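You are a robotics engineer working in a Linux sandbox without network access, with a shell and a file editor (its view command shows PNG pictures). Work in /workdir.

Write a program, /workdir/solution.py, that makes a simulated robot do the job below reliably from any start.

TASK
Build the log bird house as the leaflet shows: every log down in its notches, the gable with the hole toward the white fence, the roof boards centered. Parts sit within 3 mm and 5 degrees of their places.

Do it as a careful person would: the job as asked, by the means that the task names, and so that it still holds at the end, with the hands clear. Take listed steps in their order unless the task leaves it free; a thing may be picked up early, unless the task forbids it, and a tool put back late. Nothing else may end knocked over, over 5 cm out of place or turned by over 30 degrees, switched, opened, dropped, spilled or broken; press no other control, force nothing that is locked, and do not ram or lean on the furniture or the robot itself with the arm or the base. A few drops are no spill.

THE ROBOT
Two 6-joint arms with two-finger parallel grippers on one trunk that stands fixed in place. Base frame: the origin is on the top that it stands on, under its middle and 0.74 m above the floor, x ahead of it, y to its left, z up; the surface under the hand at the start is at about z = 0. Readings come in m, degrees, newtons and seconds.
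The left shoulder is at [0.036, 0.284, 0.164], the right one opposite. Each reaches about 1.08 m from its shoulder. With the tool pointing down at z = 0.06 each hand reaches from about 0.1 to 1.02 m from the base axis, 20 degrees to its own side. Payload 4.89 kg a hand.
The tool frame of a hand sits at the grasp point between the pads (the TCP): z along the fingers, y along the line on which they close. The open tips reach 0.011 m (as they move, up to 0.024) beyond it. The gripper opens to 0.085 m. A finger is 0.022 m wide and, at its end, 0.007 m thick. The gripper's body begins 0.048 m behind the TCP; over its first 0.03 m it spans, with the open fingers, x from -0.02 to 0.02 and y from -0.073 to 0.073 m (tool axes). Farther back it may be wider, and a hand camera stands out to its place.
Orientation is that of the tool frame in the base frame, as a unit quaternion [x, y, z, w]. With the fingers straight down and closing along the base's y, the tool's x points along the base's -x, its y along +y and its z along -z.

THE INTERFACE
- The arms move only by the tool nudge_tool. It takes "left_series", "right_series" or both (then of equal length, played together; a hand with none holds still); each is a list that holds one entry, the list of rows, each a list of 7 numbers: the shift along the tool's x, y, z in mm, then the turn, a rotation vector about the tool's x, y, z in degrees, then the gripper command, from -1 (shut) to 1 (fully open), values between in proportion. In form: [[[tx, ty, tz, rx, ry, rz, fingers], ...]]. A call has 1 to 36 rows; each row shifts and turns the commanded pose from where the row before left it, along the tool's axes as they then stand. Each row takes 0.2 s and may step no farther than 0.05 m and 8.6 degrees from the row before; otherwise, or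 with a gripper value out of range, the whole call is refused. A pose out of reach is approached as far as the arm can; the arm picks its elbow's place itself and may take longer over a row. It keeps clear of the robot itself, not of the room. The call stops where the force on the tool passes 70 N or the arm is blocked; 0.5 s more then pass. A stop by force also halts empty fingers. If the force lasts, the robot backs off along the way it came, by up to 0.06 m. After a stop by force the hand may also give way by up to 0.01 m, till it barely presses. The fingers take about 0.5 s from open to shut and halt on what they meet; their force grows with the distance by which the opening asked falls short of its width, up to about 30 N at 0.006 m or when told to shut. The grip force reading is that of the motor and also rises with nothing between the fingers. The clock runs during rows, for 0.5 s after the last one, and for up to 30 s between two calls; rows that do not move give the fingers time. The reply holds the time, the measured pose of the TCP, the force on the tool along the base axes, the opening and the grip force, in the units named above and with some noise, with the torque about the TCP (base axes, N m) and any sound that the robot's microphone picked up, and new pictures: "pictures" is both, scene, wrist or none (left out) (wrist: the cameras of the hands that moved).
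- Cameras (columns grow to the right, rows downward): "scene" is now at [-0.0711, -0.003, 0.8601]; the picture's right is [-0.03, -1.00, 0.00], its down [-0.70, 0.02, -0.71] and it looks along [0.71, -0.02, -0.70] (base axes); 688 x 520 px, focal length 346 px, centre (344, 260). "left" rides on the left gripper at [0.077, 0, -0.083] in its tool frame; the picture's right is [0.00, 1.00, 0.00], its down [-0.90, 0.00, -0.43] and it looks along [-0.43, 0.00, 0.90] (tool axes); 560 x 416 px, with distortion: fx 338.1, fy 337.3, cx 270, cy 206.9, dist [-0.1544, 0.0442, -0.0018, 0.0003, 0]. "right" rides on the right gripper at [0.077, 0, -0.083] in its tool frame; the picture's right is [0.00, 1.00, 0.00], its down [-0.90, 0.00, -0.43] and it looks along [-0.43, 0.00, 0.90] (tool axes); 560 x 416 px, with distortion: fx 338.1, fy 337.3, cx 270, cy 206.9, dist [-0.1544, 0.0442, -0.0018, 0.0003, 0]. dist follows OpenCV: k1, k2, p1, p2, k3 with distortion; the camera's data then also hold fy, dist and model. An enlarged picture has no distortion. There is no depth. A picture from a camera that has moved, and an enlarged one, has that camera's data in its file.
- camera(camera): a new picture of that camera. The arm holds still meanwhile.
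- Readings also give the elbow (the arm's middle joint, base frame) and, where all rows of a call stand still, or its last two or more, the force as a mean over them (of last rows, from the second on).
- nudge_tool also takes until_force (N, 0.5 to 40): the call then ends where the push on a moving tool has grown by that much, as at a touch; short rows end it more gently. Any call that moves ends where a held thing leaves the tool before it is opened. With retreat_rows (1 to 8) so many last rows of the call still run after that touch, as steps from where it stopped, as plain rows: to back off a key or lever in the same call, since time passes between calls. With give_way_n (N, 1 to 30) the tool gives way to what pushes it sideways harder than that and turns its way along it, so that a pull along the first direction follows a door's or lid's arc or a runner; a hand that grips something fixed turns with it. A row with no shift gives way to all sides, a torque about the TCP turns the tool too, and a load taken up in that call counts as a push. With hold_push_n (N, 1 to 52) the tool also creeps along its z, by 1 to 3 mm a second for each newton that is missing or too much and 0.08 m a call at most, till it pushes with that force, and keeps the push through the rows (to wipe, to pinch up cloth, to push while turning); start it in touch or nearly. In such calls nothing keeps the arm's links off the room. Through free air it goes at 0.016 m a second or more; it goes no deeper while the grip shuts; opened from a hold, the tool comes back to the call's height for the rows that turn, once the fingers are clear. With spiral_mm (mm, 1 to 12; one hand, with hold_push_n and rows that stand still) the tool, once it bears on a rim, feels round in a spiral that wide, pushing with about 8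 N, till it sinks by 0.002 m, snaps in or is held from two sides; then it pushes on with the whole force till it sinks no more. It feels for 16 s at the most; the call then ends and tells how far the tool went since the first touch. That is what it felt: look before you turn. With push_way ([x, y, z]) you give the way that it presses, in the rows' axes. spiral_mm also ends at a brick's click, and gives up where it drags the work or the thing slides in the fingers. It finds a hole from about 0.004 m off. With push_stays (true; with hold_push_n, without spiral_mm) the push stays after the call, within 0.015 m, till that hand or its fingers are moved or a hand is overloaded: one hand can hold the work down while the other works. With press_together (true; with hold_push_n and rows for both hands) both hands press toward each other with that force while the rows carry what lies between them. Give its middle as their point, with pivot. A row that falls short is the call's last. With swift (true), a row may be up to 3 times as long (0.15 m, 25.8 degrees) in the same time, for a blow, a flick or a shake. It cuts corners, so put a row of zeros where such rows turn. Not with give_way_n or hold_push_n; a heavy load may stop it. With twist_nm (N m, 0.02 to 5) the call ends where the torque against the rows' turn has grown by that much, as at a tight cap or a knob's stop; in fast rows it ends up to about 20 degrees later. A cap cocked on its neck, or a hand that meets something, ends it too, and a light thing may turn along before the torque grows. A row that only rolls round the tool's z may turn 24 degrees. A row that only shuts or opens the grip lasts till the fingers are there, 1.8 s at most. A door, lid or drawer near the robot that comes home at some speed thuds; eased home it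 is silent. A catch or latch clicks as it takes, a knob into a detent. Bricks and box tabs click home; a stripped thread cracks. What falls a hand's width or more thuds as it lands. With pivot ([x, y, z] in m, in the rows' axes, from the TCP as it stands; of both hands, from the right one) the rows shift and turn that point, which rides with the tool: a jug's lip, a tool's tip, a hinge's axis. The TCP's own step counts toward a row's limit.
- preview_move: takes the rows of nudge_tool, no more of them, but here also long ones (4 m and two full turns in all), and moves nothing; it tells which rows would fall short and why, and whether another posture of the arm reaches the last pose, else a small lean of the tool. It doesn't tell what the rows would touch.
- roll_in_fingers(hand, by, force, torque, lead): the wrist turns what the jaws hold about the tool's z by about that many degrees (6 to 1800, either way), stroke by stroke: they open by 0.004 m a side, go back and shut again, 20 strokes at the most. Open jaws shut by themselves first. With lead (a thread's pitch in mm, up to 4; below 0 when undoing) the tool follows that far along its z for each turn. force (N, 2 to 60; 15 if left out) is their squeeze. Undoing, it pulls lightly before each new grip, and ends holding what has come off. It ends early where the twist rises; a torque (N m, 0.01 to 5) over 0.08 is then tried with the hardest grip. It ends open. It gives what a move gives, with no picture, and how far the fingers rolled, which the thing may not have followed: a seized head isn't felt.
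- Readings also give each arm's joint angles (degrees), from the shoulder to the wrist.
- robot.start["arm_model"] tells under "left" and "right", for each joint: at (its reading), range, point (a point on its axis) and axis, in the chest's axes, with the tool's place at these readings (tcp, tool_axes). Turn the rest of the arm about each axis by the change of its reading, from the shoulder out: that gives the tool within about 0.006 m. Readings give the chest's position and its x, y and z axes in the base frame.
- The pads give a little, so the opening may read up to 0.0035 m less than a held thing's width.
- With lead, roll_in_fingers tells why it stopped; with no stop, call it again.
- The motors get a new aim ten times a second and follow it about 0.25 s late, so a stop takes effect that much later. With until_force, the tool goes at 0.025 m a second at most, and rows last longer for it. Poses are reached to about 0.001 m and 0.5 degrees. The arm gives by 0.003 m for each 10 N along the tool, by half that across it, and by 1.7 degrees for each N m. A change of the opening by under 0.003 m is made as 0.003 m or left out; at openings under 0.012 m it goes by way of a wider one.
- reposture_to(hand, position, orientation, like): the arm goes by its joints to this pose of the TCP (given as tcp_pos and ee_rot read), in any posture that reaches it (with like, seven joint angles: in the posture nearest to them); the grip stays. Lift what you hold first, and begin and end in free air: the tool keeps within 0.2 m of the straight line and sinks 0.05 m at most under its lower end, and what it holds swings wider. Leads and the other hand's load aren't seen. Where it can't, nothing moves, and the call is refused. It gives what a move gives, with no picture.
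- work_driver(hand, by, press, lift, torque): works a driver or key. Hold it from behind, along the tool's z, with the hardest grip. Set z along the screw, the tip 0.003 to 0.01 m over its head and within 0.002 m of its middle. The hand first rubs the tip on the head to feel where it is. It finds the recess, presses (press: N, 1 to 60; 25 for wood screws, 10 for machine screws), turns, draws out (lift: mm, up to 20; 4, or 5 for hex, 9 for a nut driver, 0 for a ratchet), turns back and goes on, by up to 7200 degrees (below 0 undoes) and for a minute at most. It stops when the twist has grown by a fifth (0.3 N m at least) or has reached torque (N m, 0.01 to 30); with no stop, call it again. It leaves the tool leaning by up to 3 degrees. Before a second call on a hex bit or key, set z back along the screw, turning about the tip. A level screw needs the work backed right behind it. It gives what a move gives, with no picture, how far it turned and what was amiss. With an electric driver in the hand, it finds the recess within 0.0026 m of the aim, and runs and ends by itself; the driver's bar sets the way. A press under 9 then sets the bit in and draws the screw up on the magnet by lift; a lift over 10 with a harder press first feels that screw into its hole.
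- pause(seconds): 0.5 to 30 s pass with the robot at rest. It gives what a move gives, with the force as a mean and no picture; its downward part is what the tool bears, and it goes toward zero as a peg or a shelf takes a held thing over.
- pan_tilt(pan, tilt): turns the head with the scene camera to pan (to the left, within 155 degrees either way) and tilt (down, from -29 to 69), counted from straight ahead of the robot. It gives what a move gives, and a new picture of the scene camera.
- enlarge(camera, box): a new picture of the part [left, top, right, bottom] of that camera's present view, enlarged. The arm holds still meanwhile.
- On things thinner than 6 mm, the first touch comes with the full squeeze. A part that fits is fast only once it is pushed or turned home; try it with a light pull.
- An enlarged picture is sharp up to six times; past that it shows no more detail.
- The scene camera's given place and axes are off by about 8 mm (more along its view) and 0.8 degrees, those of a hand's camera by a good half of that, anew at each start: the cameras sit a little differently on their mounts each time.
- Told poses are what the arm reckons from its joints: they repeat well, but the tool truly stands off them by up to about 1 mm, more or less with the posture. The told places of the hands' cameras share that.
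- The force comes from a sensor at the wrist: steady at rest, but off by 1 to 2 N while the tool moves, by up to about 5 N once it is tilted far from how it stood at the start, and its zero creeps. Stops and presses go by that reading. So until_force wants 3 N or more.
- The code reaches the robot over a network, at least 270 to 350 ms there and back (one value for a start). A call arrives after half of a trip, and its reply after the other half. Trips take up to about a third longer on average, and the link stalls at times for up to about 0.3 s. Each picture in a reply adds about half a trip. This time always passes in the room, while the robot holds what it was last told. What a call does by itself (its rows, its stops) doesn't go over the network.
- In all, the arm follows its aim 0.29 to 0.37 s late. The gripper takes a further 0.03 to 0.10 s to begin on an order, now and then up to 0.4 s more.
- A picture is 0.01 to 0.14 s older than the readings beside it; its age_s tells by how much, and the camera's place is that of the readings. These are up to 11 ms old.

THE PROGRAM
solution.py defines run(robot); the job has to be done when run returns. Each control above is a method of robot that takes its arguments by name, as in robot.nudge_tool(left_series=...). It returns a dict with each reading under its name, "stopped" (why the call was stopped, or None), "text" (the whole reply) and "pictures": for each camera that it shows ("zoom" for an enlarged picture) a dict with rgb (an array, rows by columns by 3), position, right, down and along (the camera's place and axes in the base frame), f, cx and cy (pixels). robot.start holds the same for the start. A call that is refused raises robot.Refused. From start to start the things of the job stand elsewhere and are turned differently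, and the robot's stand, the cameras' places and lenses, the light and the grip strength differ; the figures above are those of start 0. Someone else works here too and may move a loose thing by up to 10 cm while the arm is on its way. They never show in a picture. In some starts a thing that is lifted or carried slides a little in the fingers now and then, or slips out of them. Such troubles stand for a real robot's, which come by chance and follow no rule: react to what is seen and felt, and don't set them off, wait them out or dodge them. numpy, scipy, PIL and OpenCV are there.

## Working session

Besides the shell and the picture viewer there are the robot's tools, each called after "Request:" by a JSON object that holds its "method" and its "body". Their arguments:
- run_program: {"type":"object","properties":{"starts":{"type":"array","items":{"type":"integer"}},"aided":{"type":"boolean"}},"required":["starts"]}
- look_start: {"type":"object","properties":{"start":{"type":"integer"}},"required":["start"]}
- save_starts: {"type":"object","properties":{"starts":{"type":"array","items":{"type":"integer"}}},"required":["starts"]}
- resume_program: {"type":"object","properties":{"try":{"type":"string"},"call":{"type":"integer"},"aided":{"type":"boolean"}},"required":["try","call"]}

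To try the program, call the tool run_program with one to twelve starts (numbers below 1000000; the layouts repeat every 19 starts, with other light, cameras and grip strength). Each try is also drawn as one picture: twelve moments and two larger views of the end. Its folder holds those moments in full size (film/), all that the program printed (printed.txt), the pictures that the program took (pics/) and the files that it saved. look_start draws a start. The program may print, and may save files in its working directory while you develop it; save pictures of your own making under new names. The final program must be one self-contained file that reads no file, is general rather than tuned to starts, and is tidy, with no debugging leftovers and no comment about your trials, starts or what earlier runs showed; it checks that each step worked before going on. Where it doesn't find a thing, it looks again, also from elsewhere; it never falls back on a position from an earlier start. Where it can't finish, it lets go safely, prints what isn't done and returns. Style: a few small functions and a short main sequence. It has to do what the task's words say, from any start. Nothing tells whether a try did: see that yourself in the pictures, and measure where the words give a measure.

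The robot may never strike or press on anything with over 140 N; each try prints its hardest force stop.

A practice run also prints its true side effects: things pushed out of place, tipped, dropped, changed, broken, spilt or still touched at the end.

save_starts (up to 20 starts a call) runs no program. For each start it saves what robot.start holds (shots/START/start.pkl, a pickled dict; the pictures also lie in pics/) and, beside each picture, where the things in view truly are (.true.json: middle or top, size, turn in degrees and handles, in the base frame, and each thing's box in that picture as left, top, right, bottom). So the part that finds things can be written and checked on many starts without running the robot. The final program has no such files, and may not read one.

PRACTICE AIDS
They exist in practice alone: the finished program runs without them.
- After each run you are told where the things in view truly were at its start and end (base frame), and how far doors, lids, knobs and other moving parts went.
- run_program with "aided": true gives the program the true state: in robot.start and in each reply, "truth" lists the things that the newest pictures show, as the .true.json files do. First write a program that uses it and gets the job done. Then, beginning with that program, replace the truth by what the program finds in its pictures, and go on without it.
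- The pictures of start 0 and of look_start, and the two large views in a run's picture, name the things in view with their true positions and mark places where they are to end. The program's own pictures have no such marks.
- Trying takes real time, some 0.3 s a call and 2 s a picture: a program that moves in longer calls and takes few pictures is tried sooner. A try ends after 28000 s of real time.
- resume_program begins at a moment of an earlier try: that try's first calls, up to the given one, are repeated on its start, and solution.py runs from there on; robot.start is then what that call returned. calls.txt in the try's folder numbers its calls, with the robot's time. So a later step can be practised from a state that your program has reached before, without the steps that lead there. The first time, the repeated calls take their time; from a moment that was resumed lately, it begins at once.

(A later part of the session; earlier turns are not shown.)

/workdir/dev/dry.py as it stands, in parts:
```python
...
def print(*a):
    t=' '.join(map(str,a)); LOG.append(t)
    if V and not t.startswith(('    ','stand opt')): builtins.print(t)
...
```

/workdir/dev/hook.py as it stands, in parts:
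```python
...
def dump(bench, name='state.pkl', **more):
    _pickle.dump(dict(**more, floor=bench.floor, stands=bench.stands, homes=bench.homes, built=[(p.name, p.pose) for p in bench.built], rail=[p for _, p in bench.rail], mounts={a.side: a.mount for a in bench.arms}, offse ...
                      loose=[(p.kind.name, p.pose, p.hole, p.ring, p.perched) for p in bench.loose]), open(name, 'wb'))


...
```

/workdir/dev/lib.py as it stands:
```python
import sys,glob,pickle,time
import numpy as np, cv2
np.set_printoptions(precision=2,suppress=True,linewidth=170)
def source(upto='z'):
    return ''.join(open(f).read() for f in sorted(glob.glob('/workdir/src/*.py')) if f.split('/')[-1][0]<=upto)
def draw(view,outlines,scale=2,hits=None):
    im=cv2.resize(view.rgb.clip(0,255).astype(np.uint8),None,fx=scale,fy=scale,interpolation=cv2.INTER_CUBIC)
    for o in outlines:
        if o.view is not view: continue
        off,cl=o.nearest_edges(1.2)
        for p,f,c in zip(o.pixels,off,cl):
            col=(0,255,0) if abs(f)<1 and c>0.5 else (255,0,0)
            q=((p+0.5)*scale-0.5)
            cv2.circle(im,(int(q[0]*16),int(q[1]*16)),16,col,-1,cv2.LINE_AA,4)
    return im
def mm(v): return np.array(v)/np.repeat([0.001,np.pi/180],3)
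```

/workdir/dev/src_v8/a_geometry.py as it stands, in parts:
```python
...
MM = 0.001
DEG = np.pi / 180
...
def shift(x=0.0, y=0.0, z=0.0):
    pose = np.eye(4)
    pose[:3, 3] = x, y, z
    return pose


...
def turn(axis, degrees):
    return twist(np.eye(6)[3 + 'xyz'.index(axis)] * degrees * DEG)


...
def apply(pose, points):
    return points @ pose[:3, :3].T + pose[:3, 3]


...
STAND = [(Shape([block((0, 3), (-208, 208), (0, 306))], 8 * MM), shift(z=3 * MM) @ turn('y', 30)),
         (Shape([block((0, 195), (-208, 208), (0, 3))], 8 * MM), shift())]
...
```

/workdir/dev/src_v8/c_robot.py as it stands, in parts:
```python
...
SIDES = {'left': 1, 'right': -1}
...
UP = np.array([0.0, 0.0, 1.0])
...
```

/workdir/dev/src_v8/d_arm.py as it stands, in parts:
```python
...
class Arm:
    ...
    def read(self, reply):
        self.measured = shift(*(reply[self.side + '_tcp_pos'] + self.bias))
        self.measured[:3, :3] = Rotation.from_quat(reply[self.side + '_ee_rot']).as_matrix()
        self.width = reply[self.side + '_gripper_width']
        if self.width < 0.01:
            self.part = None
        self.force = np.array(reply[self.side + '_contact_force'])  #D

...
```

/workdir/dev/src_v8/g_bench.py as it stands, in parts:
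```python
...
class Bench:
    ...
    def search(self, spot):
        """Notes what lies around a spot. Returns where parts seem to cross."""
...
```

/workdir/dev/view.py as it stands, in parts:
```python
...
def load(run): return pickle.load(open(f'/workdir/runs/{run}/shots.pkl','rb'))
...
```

```bash
cd /workdir; cat dev/svy.py | head -60; cat dev/kin0.py; cat > dev/leant.py <<'EOF'
exec(open('/workdir/dev/svy.py').read())
import glob,re
np.set_printoptions(precision=1,suppress=True,linewidth=220)
def logof(run):
    f=open(f'/workdir/runs/{run}/log.pkl','rb'); L=[]
    while True:
        try: L.append(pickle.load(f))
        except EOFError: break
    return L
for d in sorted(glob.glob('/workdir/runs/02[01]_*')+glob.glob('/workdir/runs/01[89]_*')):
    run=d.split('/')[-1]
    try: out=open(d+'/out.txt').read()
    except: continue
    if 'leant' not in out: continue
    L=logof(run); stands=None; ev=[]
    for line in out.split('\n'):
        if line.startswith('stands'): stands=[list(map(float,m.split(','))) for m in re.findall(r'array\(\[([^\]]*)\]',line)]
        m=re.match(r'  \[call (\d+) .*the (\w+) upper arm leant on something, up to (\d+)',line)
        if m:
            k=int(m[1]); r=L[k][2]; side=m[2]
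            print(run,k,side,m[3],'N j',np.array(r[side+'_joint angles']),'tcp',np.array(r[side+'_tcp_pos'])*1000,'cow',stands[0],'leaf',stands[1])
EOF
python3 dev/leant.py
```

```text
import sys; sys.path.insert(0,'/workdir/dev')
from lib import *; from view import *; from rec import *
import json
exec(source('i'))
def views_of(run,mounts=None,most=18):
    L=load_log(run); out=[]; w={}
    for k,(name,a,r) in enumerate(L):
        if len(out)>=most: break
        for side in SIDES:
            if side+'_gripper_width' in r: w[side]=r[side+'_gripper_width']
        for side in (r['pictures'] if name!='start' else ()):
            if side not in SIDES: continue
            v=View(r['pictures'][side],mounts[side] if mounts else np.eye(4)); T=v.told@inv(LENS)
            v.screens=[(finger_screen(round(w[side]/MM)),T)]; v.side=side; v.tool=T; v.call=k; v.reply=r; out.append(v)
    return out
def truth(n):
    return json.load(open(f'/workdir/shots/{n%19}/pics/000_scene.true.json'))['things']
def xyyaw(p): return np.array([p[0,3]*1000,p[1,3]*1000,np.degrees(np.arctan2(p[1,0],p[0,0]))])
def floor_of(n):
    fl=truth(n)[0]; return shift(*fl['centre'][:2])@turn('z',fl['yaw']-90)@shift(-0.0175)
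def state(run): return pickle.load(open(f'/workdir/runs/{run}/state.pkl','rb'))
def tcp(r,side):
    T=shift(*r[side+'_tcp_pos']); T[:3,:3]=Rotation.from_quat(r[side+'_ee_rot']).as_matrix(); return T
def rows_of(L,k,side):
    T=tcp(L[k-1][2],side); out=[T]
    for row in L[k][1][side+'_series'][0]: T=T@twist(np.array(row[:6])*STEP_UNITS); out.append(T)
    return np.array(out)
import numpy as np
SIDE={'left':1.0,'right':-1.0}
def joints(side,p,R):
    s=SIDE[side]
    base=np.array([0.06,0.42*s,0.164])
    W=p-0.242*R[:,2]
    d=W-base
    r=np.hypot(d[0],d[1])
    head=np.arctan2(d[1],d[0])+s*np.arcsin(0.134/r)
    f=np.array([np.cos(head),np.sin(head),0]); l=np.array([-f[1],f[0],0])
    a=np.cross(R[:,2],l); a/=np.linalg.norm(a)
    w=d-0.1*a
    u,v=w@f,w[2]; D=np.hypot(u,v)
    if D>0.425+0.392: return None
    j2=np.arctan2(u,v)-np.arccos((0.425**2+D*D-0.392**2)/(2*0.425*D))
    j4=np.pi-np.arccos((0.425**2+0.392**2-D*D)/(2*0.425*0.392))
    inw=-s*l
    sh=base+0.138*inw
    el=sh+0.425*(f*np.sin(j2)+np.array([0,0,np.cos(j2)]))
    w1=base+f*u+np.array([0,0,v])+0.007*inw
    j7=s*np.arctan2(-(a@R[:,1])*-1,-(a@R[:,0]))
    return dict(j1=-s*np.degrees(head),j2=np.degrees(j2),j4=np.degrees(j4),j7=np.degrees(j7),sh=sh,el=el,el2=el-0.131*inw,w1=w1,w2=w1+0.127*inw,W=W)
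def card_pts(cx,cy,yaw,lean=np.radians(30)):
    u=np.array([-np.sin(yaw),np.cos(yaw),0]); f=np.array([np.cos(yaw),np.sin(yaw),0])
    v=f*np.sin(lean)+np.array([0,0,np.cos(lean)])
    c=np.array([cx,cy,0.004])
    return np.array([c+u*.21+v*.297,c-u*.21+v*.297,c+u*.21,c-u*.21])
def segdist(a,b,P):
    t=np.clip((P-a)@(b-a)/((b-a)@(b-a)),0,1)
    return np.linalg.norm(P-a-t[:,None]*(b-a),axis=1).min()
def card_outline(c):
    t=np.linspace(0,1,100)[:,None]
    return np.r_[c[0]+t*(c[1]-c[0]),c[0]+t*(c[2]-c[0]),c[1]+t*(c[3]-c[1])]
018_start33 639 left 14 N j [ 35.7  63.5   0.   29.9  94.7 134.4  26.7] tcp [791.4 -62.8 159.7] cow [128.4, -124.5, 0.1] leaf [539.4, -215.9, -179.9]
018_start33 640 left 14 N j [ 35.8  63.5   0.   29.9  94.7 134.4  26.7] tcp [791.4 -62.9 159.7] cow [128.4, -124.5, 0.1] leaf [539.4, -215.9, -179.9]
018_start33 641 left 14 N j [ -9.1  52.4   0.   50.9 103.4  90.    3.7] tcp [889.6 417.4  90.8] cow [128.4, -124.5, 0.1] leaf [539.4, -215.9, -179.9]
018_start33 673 left 38 N j [ 33.7  64.    0.   20.   76.7 130.1  30.5] tcp [777.2 -31.5 195.6] cow [128.4, -124.5, 0.1] leaf [539.4, -215.9, -179.9]
018_start33 674 left 38 N j [ 33.7  63.9   0.   20.1  76.7 130.1  30.5] tcp [777.  -31.9 195.4] cow [128.4, -124.5, 0.1] leaf [539.4, -215.9, -179.9]
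018_start33 675 left 38 N j [ 33.5  62.2   0.   26.1  80.9 130.1  30.2] tcp [775.4 -26.9 177.2] cow [128.4, -124.5, 0.1] leaf [539.4, -215.9, -179.9]
018_start33 682 left 17 N j [ 33.8  63.2   0.   22.   78.4 130.   30.6] tcp [776.5 -33.2 192.1] cow [128.4, -124.5, 0.1] leaf [539.4, -215.9, -179.9]
018_start33 683 left 18 N j [ 33.8  63.3   0.   21.9  78.3 130.   30.6] tcp [776.5 -33.2 192.1] cow [128.4, -124.5, 0.1] leaf [539.4, -215.9, -179.9]
018_start33 684 left 19 N j [ 44.2  21.8   0.   68.9  68.   69.3 130. ] tcp [ 304.8 -124.4  306.3] cow [128.4, -124.5, 0.1] leaf [539.4, -215.9, -179.9]
019_start21 83 right 10 N j [ 10.1  69.2   0.   32.5 112.1  56.4 108.2] tcp [915.2   3.9  55.3] cow [59.1, 33.0, -0.1] leaf [570.8, 72.2, 175.3]
019_start21 87 right 5 N j [ 10.1  69.5   0.   32.2 111.7  56.5 107.6] tcp [914.7   3.4  52.1] cow [59.1, 33.0, -0.1] leaf [570.8, 72.2, 175.3]
019_start28 172 right 4 N j [  32.3   62.7    0.    48.6  130.4  106.5 -141. ] tcp [797.3 123.2  30.5] cow [127.2, 126.3, 0.0] leaf [539.7, 219.9, 179.9]
019_start28 173 right 5 N j [  32.2   62.7    0.    48.3  129.9  106.3 -141. ] tcp [797.3 123.1  30.7] cow [127.2, 126.3, 0.0] leaf [539.7, 219.9, 179.9]
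019_start28 174 right 5 N j [  32.2   59.1    0.    45.6  123.4  106.2 -141. ] tcp [797.5 122.7  95.2] cow [127.2, 126.3, 0.0] leaf [539.7, 219.9, 179.9]
019_start36 124 right 8 N j [ 10.   63.    0.   44.6 114.5  55.8 102.3] tcp [875.4  -1.8  51.5] cow [60.8, 31.5, 0.2] leaf [546.2, 7.9, -177.3]
020_start38 249 right 21 N j [25.  66.8  0.  23.2 89.9 89.9 22.1] tcp [803.3  74.3  90.1] cow [124.4, 127.8, -0.3] leaf [540.2, 217.0, -179.7]
020_start38 250 right 17 N j [25.  66.8  0.  23.1 89.9 89.9 22.1] tcp [803.5  74.2  89.9] cow [124.4, 127.8, -0.3] leaf [540.2, 217.0, -179.7]
020_start38 251 right 19 N j [24.9 66.9  0.  24.7 91.6 89.9 22.1] tcp [803.7  74.2  77.5] cow [124.4, 127.8, -0.3] leaf [540.2, 217.0, -179.7]
020_start38 252 right 14 N j [24.9 66.9  0.  24.7 91.6 89.9 22.1] tcp [803.7  74.1  77.2] cow [124.4, 127.8, -0.3] leaf [540.2, 217.0, -179.7]
020_start38 253 right 20 N j [24.9 67.4  0.  25.6 92.6 89.7 22.2] tcp [803.3  74.3  63.8] cow [124.4, 127.8, -0.3] leaf [540.2, 217.0, -179.7]
020_start38 254 right 15 N j [24.9 67.6  0.  25.6 92.7 89.6 22.1] tcp [802.9  74.1  61.4] cow [124.4, 127.8, -0.3] leaf [540.2, 217.0, -179.7]
020_start38 255 right 5 N j [24.9 67.6  0.  25.7 92.8 89.6 22.1] tcp [803.1  74.3  60.3] cow [124.4, 127.8, -0.3] leaf [540.2, 217.0, -179.7]
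020_start40 134 right 7 N j [ 10.1  68.7   0.   31.6 110.7  56.5 108.6] tcp [915.1   4.8  67.4] cow [59.8, 31.3, 0.1] leaf [571.8, 72.9, 175.4]
020_start40 135 right 6 N j [ 10.1  68.7   0.   31.6 110.7  56.5 108.6] tcp [915.1   4.8  67.3] cow [59.8, 31.3, 0.1] leaf [571.8, 72.9, 175.4]
020_start40 136 right 13 N j [ 10.   69.6   0.   31.8 111.4  56.4 107.9] tcp [915.1   3.5  53.1] cow [59.8, 31.3, 0.1] leaf [571.8, 72.9, 175.4]
020_start41 638 right 5 N j [  39.    63.7    0.    30.3  106.2  138.6 -160.1] tcp [792.2 111.4 190.1] cow [125.9, 129.0, 0.0] leaf [540.8, 215.5, -179.7]
020_start41 639 right 5 N j [  39.    63.7    0.    30.3  106.2  138.6 -160.1] tcp [792.2 111.5 190.1] cow [125.9, 129.0, 0.0] leaf [540.8, 215.5, -179.7]
020_start41 640 right 5 N j [ 0.7 -4.7  0.  71.2 66.4 90.   0.7] tcp [ 482.2 -280.4  501.6] cow [125.9, 129.0, 0.0] leaf [540.8, 215.5, -179.7]
020_start45 198 right 31 N j [26.2 65.6  0.  24.1 89.6 89.9 26.6] tcp [789.3  88.2  99.2] cow [126.6, 130.7, 0.1] leaf [537.8, 214.9, -179.8]
020_start45 199 right 21 N j [26.2 65.5  0.  24.3 89.7 89.9 26.7] tcp [789.1  88.3  99.1] cow [126.6, 130.7, 0.1] leaf [537.8, 214.9, -179.8]
020_start45 200 right 19 N j [26.3 65.1  0.  27.3 92.4 89.9 26.2] tcp [787.   88.8  83.9] cow [126.6, 130.7, 0.1] leaf [537.8, 214.9, -179.8]
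020_start45 201 right 15 N j [26.3 65.1  0.  27.6 92.7 90.  26.3] tcp [787.   88.9  82.4] cow [126.6, 130.7, 0.1] leaf [537.8, 214.9, -179.8]
020_start45 202 right 11 N j [26.2 65.5  0.  26.7 91.8 89.7 26.2] tcp [786.6  88.6  81.5] cow [126.6, 130.7, 0.1] leaf [537.8, 214.9, -179.8]
020_start45 203 right 10 N j [26.2 65.6  0.  22.5 87.7 89.7 26.2] tcp [787.2  88.9 109.2] cow [126.6, 130.7, 0.1] leaf [537.8, 214.9, -179.8]
020_start45 204 right 6 N j [26.2 65.6  0.  22.5 87.7 89.7 26.2] tcp [787.2  88.8 109.2] cow [126.6, 130.7, 0.1] leaf [537.8, 214.9, -179.8]
020_start45 205 right 8 N j [ -3.3  55.1   0.   45.7 101.   90.   -0.9] tcp [ 900.9 -334.2   91.5] cow [126.6, 130.7, 0.1] leaf [537.8, 214.9, -179.8]
020_start45 262 right 14 N j [26.2 66.   0.  20.1 85.8 89.6 26.6] tcp [788.6  89.2 121.8] cow [126.6, 130.7, 0.1] leaf [537.8, 214.9, -179.8]
020_start45 263 right 9 N j [26.2 66.   0.  20.1 85.8 89.6 26.6] tcp [788.6  89.2 121.7] cow [126.6, 130.7, 0.1] leaf [537.8, 214.9, -179.8]
020_start45 264 right 11 N j [26.3 65.6  0.  23.1 88.2 90.  26.3] tcp [787.1  88.6 105.9] cow [126.6, 130.7, 0.1] leaf [537.8, 214.9, -179.8]
020_start47 170 right 9 N j [  32.3   62.6    0.    48.7  130.5  106.5 -141.3] tcp [797.1 122.5  30.2] cow [127.1, 123.3, 0.2] leaf [534.9, 220.0, -179.6]
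020_start47 171 right 6 N j [  32.3   62.6    0.    48.7  130.5  106.5 -141.3] tcp [797.2 122.6  30.3] cow [127.1, 123.3, 0.2] leaf [534.9, 220.0, -179.6]
020_start47 172 right 6 N j [  32.3   58.9    0.    46.2  124.2  106.5 -141.3] tcp [797.1 122.5  94.5] cow [127.1, 123.3, 0.2] leaf [534.9, 220.0, -179.6]
021_start190 176 left 6 N j [  38.8   63.7    0.    41.6  113.3  103.8 -121.6] tcp [ 706.4 -197.7   30. ] cow [127.7, -122.9, 0.3] leaf [539.3, -219.2, -179.8]
021_start190 177 left 6 N j [  38.8   63.7    0.    41.6  113.4  103.8 -121.6] tcp [ 706.5 -197.8   29.9] cow [127.7, -122.9, 0.3] leaf [539.3, -219.2, -179.8]
021_start190 178 left 5 N j [  38.8   61.     0.    37.4  106.3  103.8 -121.6] tcp [ 706.3 -197.9   94.4] cow [127.7, -122.9, 0.3] leaf [539.3, -219.2, -179.8]
021_start192 77 right 7 N j [ 10.   68.8   0.   31.5 110.7  56.  108.1] tcp [915.5   4.6  67.8] cow [59.5, 28.8, 0.0] leaf [570.7, 73.1, 175.3]
021_start192 78 right 5 N j [ 10.   68.8   0.   31.5 110.7  56.  108.1] tcp [915.5   4.6  67.6] cow [59.5, 28.8, 0.0] leaf [570.7, 73.1, 175.3]
021_start192 79 right 6 N j [ 10.1  69.3   0.   32.4 111.9  56.5 108.1] tcp [914.6   3.6  53.6] cow [59.5, 28.8, 0.0] leaf [570.7, 73.1, 175.3]
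021_start192 81 right 4 N j [ 10.1  69.5   0.   32.4 112.   56.7 108.1] tcp [914.9   3.6  50.7] cow [59.5, 28.8, 0.0] leaf [570.7, 73.1, 175.3]
021_start192 480 left 19 N j [  34.2   63.3    0.    31.7  103.2  133.6 -163.3] tcp [818.5 -54.9 161.3] cow [124.7, -125.6, -0.1] leaf [537.6, -215.4, 179.8]
021_start192 481 left 20 N j [  34.1   63.4    0.    31.6  103.2  133.6 -163.4] tcp [818.9 -54.8 161.3] cow [124.7, -125.6, -0.1] leaf [537.6, -215.4, 179.8]
021_start192 482 left 20 N j [  33.7   62.7    0.    34.7  105.6  133.6 -163.3] tcp [819.2 -46.1 149.7] cow [124.7, -125.6, -0.1] leaf [537.6, -215.4, 179.8]
021_start192 484 left 14 N j [  33.4   62.8    0.    36.2  107.3  134.  -163.8] tcp [820.9 -41.  138.7] cow [124.7, -125.6, -0.1] leaf [537.6, -215.4, 179.8]
021_start192 485 left 9 N j [  33.4   62.6    0.    37.   108.2  134.  -164. ] tcp [821.  -40.2 136.2] cow [124.7, -125.6, -0.1] leaf [537.6, -215.4, 179.8]
021_start192 487 left 42 N j [  34.2   64.2    0.    29.9  102.   134.2 -162.6] tcp [820.8 -56.  162.9] cow [124.7, -125.6, -0.1] leaf [537.6, -215.4, 179.8]
021_start192 488 left 43 N j [  34.3   64.3    0.    29.8  102.   134.2 -162.6] tcp [820.9 -56.2 162.8] cow [124.7, -125.6, -0.1] leaf [537.6, -215.4, 179.8]
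021_start192 489 left 43 N j [ -7.   53.8   0.   49.  102.7  90.1   0.8] tcp [894.6 388.6  86.3] cow [124.7, -125.6, -0.1] leaf [537.6, -215.4, 179.8]
021_start202 414 left 15 N j [  37.5   63.7    0.    28.9   93.   134.2 -152.3] tcp [773.9 -84.8 162. ] cow [126.5, -123.6, 0.2] leaf [539.9, -213.2, -179.8]
021_start202 415 left 11 N j [  37.5   63.7    0.    29.    93.   134.2 -152.4] tcp [773.9 -84.8 161.8] cow [126.5, -123.6, 0.2] leaf [539.9, -213.2, -179.8]
021_start202 416 left 11 N j [  37.2   62.3    0.    33.4   96.3  134.2 -152.8] tcp [772.6 -77.  150.4] cow [126.5, -123.6, 0.2] leaf [539.9, -213.2, -179.8]
021_start202 421 left 24 N j [  37.8   64.1    0.    28.4   92.6  134.5 -151.9] tcp [772.7 -87.4 160.1] cow [126.5, -123.6, 0.2] leaf [539.9, -213.2, -179.8]
021_start202 422 left 24 N j [  37.8   64.1    0.    28.4   92.6  134.6 -151.9] tcp [772.6 -87.5 159.9] cow [126.5, -123.6, 0.2] leaf [539.9, -213.2, -179.8]
021_start202 423 left 24 N j [-11.1  40.5   0.   72.9 113.2  89.9 -11.8] tcp [807.  429.5  88.4] cow [126.5, -123.6, 0.2] leaf [539.9, -213.2, -179.8]
021_start207 95 right 17 N j [  8.2  63.2   0.   48.3 119.6  45.9 101.3] tcp [875.7   2.7  54.3] cow [60.1, 26.7, 0.2] leaf [545.8, 6.9, -177.3]
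021_start207 96 right 17 N j [  8.2  63.2   0.   48.4 119.8  45.9 101.2] tcp [875.7   2.7  54.2] cow [60.1, 26.7, 0.2] leaf [545.8, 6.9, -177.3]
021_start207 97 right 16 N j [  8.2  63.1   0.   48.4 120.   45.9 101.3] tcp [876.1   2.9  55.3] cow [60.1, 26.7, 0.2] leaf [545.8, 6.9, -177.3]
021_start207 98 right 17 N j [  8.2  61.9   0.   47.5 117.3  45.9 101.3] tcp [875.7   2.8  76.3] cow [60.1, 26.7, 0.2] leaf [545.8, 6.9, -177.3]
021_start208 583 left 8 N j [ 33.2  62.8   0.   27.   91.2 135.   26.6] tcp [811.5 -27.9 192.2] cow [125.5, -123.1, -0.1] leaf [542.4, -216.9, 179.6]
021_start208 584 left 8 N j [ 33.2  62.7   0.   27.   91.2 135.   26.6] tcp [811.5 -27.9 191.9] cow [125.5, -123.1, -0.1] leaf [542.4, -216.9, 179.6]
021_start208 585 left 8 N j [ 32.7  62.2   0.   29.5  93.4 134.6  25.8] tcp [814.4 -20.5 180.8] cow [125.5, -123.1, -0.1] leaf [542.4, -216.9, 179.6]
021_start208 590 left 23 N j [ 33.   63.3   0.   25.6  90.6 134.2  26.2] tcp [814.7 -27.7 193. ] cow [125.5, -123.1, -0.1] leaf [542.4, -216.9, 179.6]
021_start208 591 left 24 N j [ 33.   63.3   0.   25.6  90.6 134.3  26.2] tcp [814.6 -27.8 192.9] cow [125.5, -123.1, -0.1] leaf [542.4, -216.9, 179.6]
021_start208 592 left 24 N j [ -0.2  50.5   0.   36.7  88.1  57.3 116.3] tcp [883.6 158.1 251.8] cow [125.5, -123.1, -0.1] leaf [542.4, -216.9, 179.6]
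```

```bash
cd /workdir; cat > dev/leant.py <<'EOF'
exec(open('/workdir/dev/svy.py').read())
import glob,re
np.set_printoptions(precision=0,suppress=True,linewidth=220)
def logof(run):
    f=open(f'/workdir/runs/{run}/log.pkl','rb'); L=[]
    while True:
        try: L.append(pickle.load(f))
        except Exception: break
    return L
def frames(side,j):
    s=SIDES[side]; h=-s*j[0]*DEG; f=np.array([np.cos(h),np.sin(h),0]); inw=-s*np.cross(UP,f); base=np.array([0.06,0.42*s,0.164])
    out=[]
    o=base+0.138*inw
    for ang,length,lat in ((j[1],0.425,-0.131),(j[1]+j[3],0.392,0)):
        a=f*np.sin(ang*DEG)+UP*np.cos(ang*DEG); b=f*np.cos(ang*DEG)-UP*np.sin(ang*DEG)
        out.append((o,np.array([a,inw,b]))); o=o+a*length+lat*inw
    return out
rows=[]
for d in sorted(glob.glob('/workdir/runs/02[01]_*')+glob.glob('/workdir/runs/01[89]_*')):
    run=d.split('/')[-1]
    try: out=open(d+'/out.txt').read(); L=logof(run)
    except Exception: continue
    stands=None; spans=[]; last=None
    # stands per span of calls: from "... call N" lines that are not followed by a park before the next one
    for line in out.split('\n'):
        if line.startswith('stands'): 
            stands=[list(map(float,m.split(','))) for m in re.findall(r'array\(\[([^\]]*)\]',line)]
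            if last is not None: last[2]=stands; last[3]=True
        m=re.search(r' call (\d+)$',line)
        if m:
            if last is not None: last[1]=int(m[1])
            last=[int(m[1]),None,stands,False]; spans.append(last)
    for a,b,st,parked in spans:
        if b is None: b=a+14
        if parked:
            # skip to after the last high view
            ks=[k for k in range(a,min(b,len(L))) if L[k][2]['pictures'] and abs(L[k][2].get('right_tcp_pos',[0,0,0])[2]-0.45)<0.01 and abs(L[k][2]['right_tcp_pos'][0]-0.36)<0.01]
            if not ks: continue
            a=ks[-1]+2
        for k in range(a,min(b,len(L))):
            name,args,r=L[k]
            side='left' if 'left_series' in args else 'right'
            still=np.abs(np.array(args[side+'_series'][0])[:,:6]).max()<1e-3
            if not still or side+'_joint angles' not in r: continue
            m=re.search(r'leant on something, up to (\d+)',r['text']); force=int(m[1]) if m else 0
            F=frames(side,r[side+'_joint angles'])
            for i,(x,y,yaw) in enumerate(st):
                P=shift(x*MM,y*MM)@turn('z',yaw)@STAND[0][1]
                top=apply(P,np.array([(0.0015,yy,0.306) for yy in np.linspace(-0.208,0.208,105)]))
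                rows.append((run,k,side,force,i,[(top-o)@R.T for o,R in F],np.array(r[side+'_joint angles'])))
pickle.dump(rows,open('/tmp/leant.pkl','wb'))
for run,k,side,force,i,(u,f),j in rows:
    if force:
        e=u[[0,-1]]; c=e[np.hypot(e[:,1],e[:,2]).argmin()]; e=f[[0,-1]]; c2=e[np.hypot(e[:,1],e[:,2]).argmin()]
        print(run,k,side,force,'cow' if i==0 else 'leaf','upper',c*1000,'fore',c2*1000,j[:4])
print(len(rows))
EOF
python3 dev/leant.py
```

```text
018_start33 640 left 14 cow upper [383.   5.  76.] fore [  2. 136.  86.] [36. 64.  0. 30.]
018_start33 640 left 14 leaf upper [506.  19. 137.] fore [138. 150.  78.] [36. 64.  0. 30.]
019_start28 173 right 5 cow upper [374.  30.  77.] fore [ 24. 161.  89.] [32. 63.  0. 48.]
019_start28 173 right 5 leaf upper [496.  54. 140.] fore [152. 185.  40.] [32. 63.  0. 48.]
020_start38 250 right 17 cow upper [354.  77.  39.] fore [-50. 208.  64.] [25. 67.  0. 23.]
020_start38 250 right 17 leaf upper [479. 112.  93.] fore [ 87. 243.  64.] [25. 67.  0. 23.]
020_start38 252 right 14 cow upper [353.  78.  38.] fore [-49. 209.  65.] [25. 67.  0. 25.]
020_start38 252 right 14 leaf upper [479. 113.  92.] fore [ 88. 244.  61.] [25. 67.  0. 25.]
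020_start38 255 right 5 cow upper [354.  78.  34.] fore [-49. 209.  62.] [25. 68.  0. 26.]
020_start38 255 right 5 leaf upper [480. 113.  86.] fore [ 87. 244.  54.] [25. 68.  0. 26.]
020_start40 135 right 6 cow upper [219.  75. -25.] fore [-189.  206.   86.] [10. 69.  0. 32.]
020_start40 135 right 6 leaf upper [399.  95.  45.] fore [  2. 226.  52.] [10. 69.  0. 32.]
020_start45 199 right 21 cow upper [361.  72.  51.] fore [-37. 203.  73.] [26. 66.  0. 24.]
020_start45 199 right 21 leaf upper [479. 101. 105.] fore [ 92. 232.  73.] [26. 66.  0. 24.]
020_start45 202 right 11 cow upper [361.  72.  51.] fore [-34. 203.  74.] [26. 66.  0. 27.]
020_start45 202 right 11 leaf upper [479. 101. 105.] fore [ 95. 232.  69.] [26. 66.  0. 27.]
020_start45 204 right 6 cow upper [361.  72.  51.] fore [-39. 203.  71.] [26. 66.  0. 22.]
020_start45 204 right 6 leaf upper [479. 101. 104.] fore [ 90. 232.  75.] [26. 66.  0. 22.]
020_start45 263 right 9 cow upper [362.  72.  48.] fore [-43. 203.  67.] [26. 66.  0. 20.]
020_start45 263 right 9 leaf upper [480. 101. 101.] fore [ 86. 232.  76.] [26. 66.  0. 20.]
020_start47 171 right 6 cow upper [374.  27.  77.] fore [ 24. 158.  90.] [32. 63.  0. 49.]
020_start47 171 right 6 leaf upper [494.  54. 140.] fore [150. 185.  41.] [32. 63.  0. 49.]
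021_start190 177 left 6 cow upper [388. -16.  76.] fore [ 23. 115.  82.] [39. 64.  0. 42.]
021_start190 177 left 6 leaf upper [515.  -5. 139.] fore [160. 126.  45.] [39. 64.  0. 42.]
021_start192 78 right 5 cow upper [218.  72. -26.] fore [-191.  203.   86.] [10. 69.  0. 32.]
021_start192 78 right 5 leaf upper [398.  97.  44.] fore [ -1. 228.  51.] [10. 69.  0. 32.]
021_start192 81 right 4 cow upper [218.  72. -29.] fore [-191.  203.   87.] [10. 70.  0. 32.]
021_start192 81 right 4 leaf upper [399.  96.  39.] fore [ -2. 227.  47.] [10. 70.  0. 32.]
021_start192 481 left 20 cow upper [378.  19.  74.] fore [ -1. 150.  87.] [34. 63.  0. 32.]
021_start192 481 left 20 leaf upper [500.  34. 135.] fore [135. 165.  76.] [34. 63.  0. 32.]
021_start192 488 left 43 cow upper [380.  17.  68.] fore [ -6. 148.  82.] [34. 64.  0. 30.]
021_start192 488 left 43 leaf upper [503.  32. 127.] fore [131. 163.  72.] [34. 64.  0. 30.]
021_start202 415 left 11 cow upper [385.  -6.  75.] fore [  2. 125.  85.] [38. 64.  0. 29.]
021_start202 415 left 11 leaf upper [509.   2. 136.] fore [140. 133.  79.] [38. 64.  0. 29.]
021_start202 422 left 24 cow upper [386.  -8.  73.] fore [  1. 123.  82.] [38. 64.  0. 28.]
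021_start202 422 left 24 leaf upper [511.  -1. 133.] fore [139. 130.  76.] [38. 64.  0. 28.]
021_start207 97 right 16 cow upper [214.  77.  -7.] fore [-145.  208.  153.] [ 8. 63.  0. 48.]
021_start207 97 right 16 leaf upper [375.  23.  75.] fore [ 23. 154.  87.] [ 8. 63.  0. 48.]
16322
```

```bash
cd /workdir; cat > /tmp/l2.py <<'EOF'
import pickle,numpy as np,cv2
rows=pickle.load(open('/tmp/leant.pkl','rb'))
bins=[(100,200),(200,260),(260,320),(320,370),(370,420),(420,470),(470,540),(540,600)]
S=2;W=150
ims=[np.full((2*W*S,2*W*S,3),255,np.uint8) for b in bins]
for im,b in zip(ims,bins):
    for r in (60,80): cv2.circle(im,(W*S,W*S),r*S,(200,200,200),1)
    cv2.rectangle(im,((W-68)*S,(W-62)*S),((W+68)*S,(W+62)*S),(0,200,0),1)
    cv2.putText(im,str(b),(5,25),0,0.8,(0,0,0),2)
for flag in (0,1):
  for run,k,side,force,i,(u,f),j in rows:
    if bool(force)!=flag: continue
    u=u*1000
    for im,b in zip(ims,bins):
        for p in u[(u[:,0]>b[0])&(u[:,0]<=b[1])&(abs(u[:,1:]).max(1)<W)]:
            cv2.circle(im,(int((p[1]+W)*S),int((p[2]+W)*S)),2,((0,0,255) if i==0 else (255,0,255)) if flag else (255,120,0),-1)
cv2.imwrite('/workdir/v/a.png',cv2.resize(np.vstack([np.hstack(ims[:4]),np.hstack(ims[4:])]),None,fx=0.7,fy=0.7,interpolation=cv2.INTER_AREA))
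EOF
python3 /tmp/l2.py
```

```text
(no output)
```

View /workdir/v/a.png

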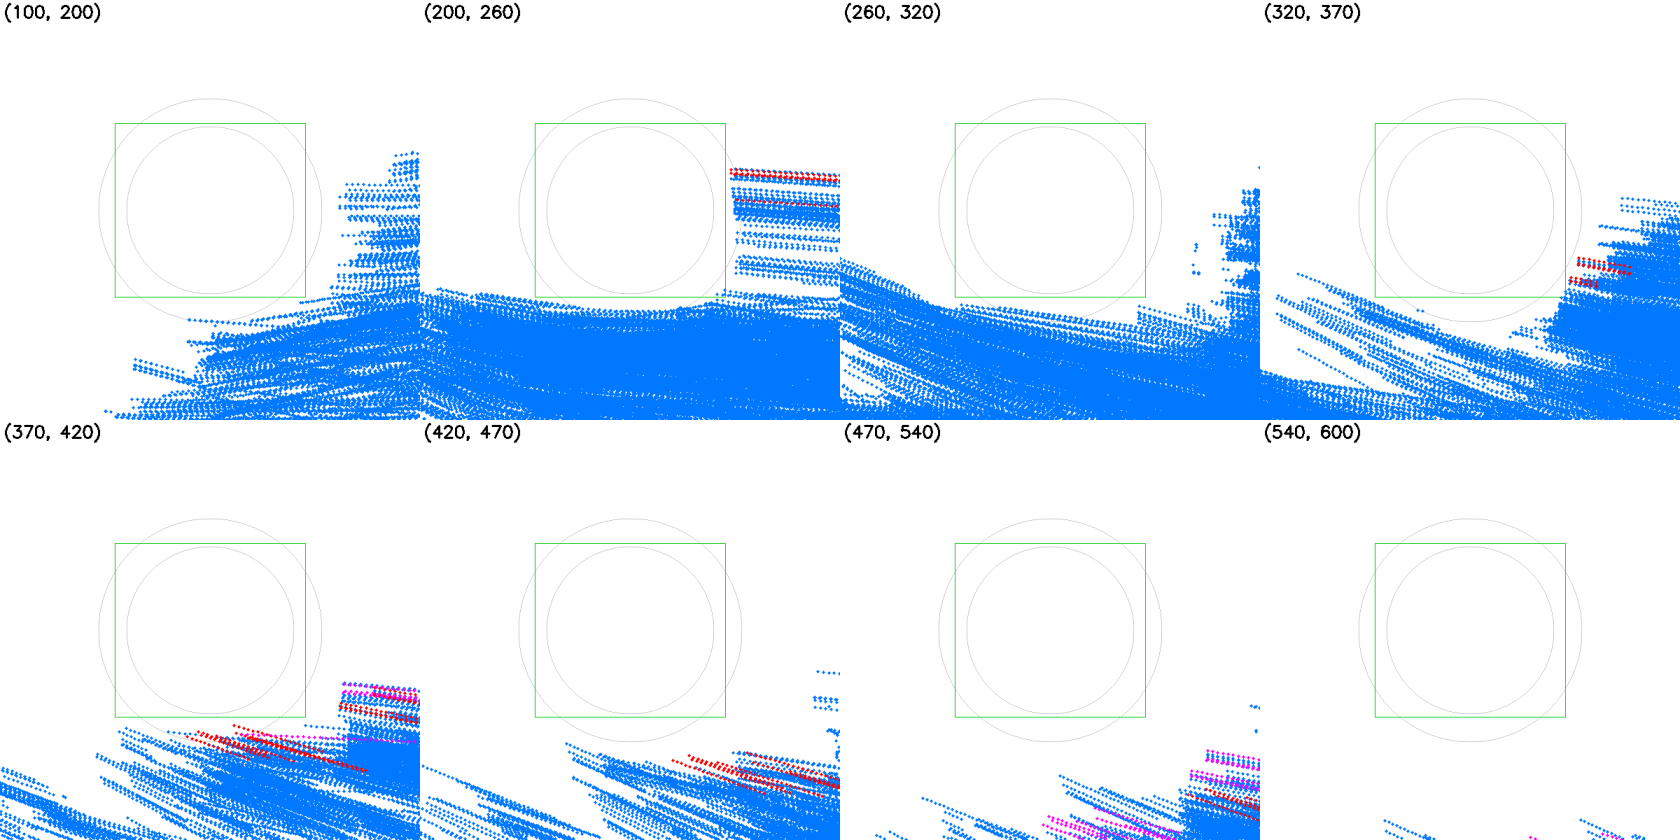

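```bash
cd /workdir; cat > /tmp/l3.py <<'EOF'
import pickle,numpy as np,cv2
rows=pickle.load(open('/tmp/leant.pkl','rb'))
S=4
def panel(sel,yi,title):
    im=np.full((130*S,380*S,3),255,np.uint8)
    for y in range(0,130,10): cv2.line(im,(0,y*S),(380*S,y*S),(225,225,225),1); cv2.putText(im,str(y),(0,y*S),0,0.4,(0,0,0),1)
    for x in range(160,540,20): cv2.line(im,((x-160)*S,0),((x-160)*S,130*S),(225,225,225),1); cv2.putText(im,str(x),((x-160)*S,12),0,0.4,(0,0,0),1)
    cv2.putText(im,title,(40,50),0,0.8,(0,0,0),2)
    for flag in (0,1):
        for run,k,side,force,i,(u,f),j in rows:
            if bool(force)!=flag: continue
            u=u*1000
            for p in u[sel(u)]:
                cv2.circle(im,(int((p[0]-160)*S),int(p[yi]*S)),2,((0,0,255) if i==0 else (255,0,255)) if flag else (255,160,60),-1)
    return im
cv2.imwrite('/workdir/v/a.png',np.vstack([panel(lambda u:(abs(u[:,1])<60)&(u[:,2]<130),2,'below, |lat|<60'),panel(lambda u:(u[:,2]<55)&(u[:,1]<130)&(u[:,1]>0),1,'lateral, below<55')]))
EOF
python3 /tmp/l3.py
```

```text
(no output)
```

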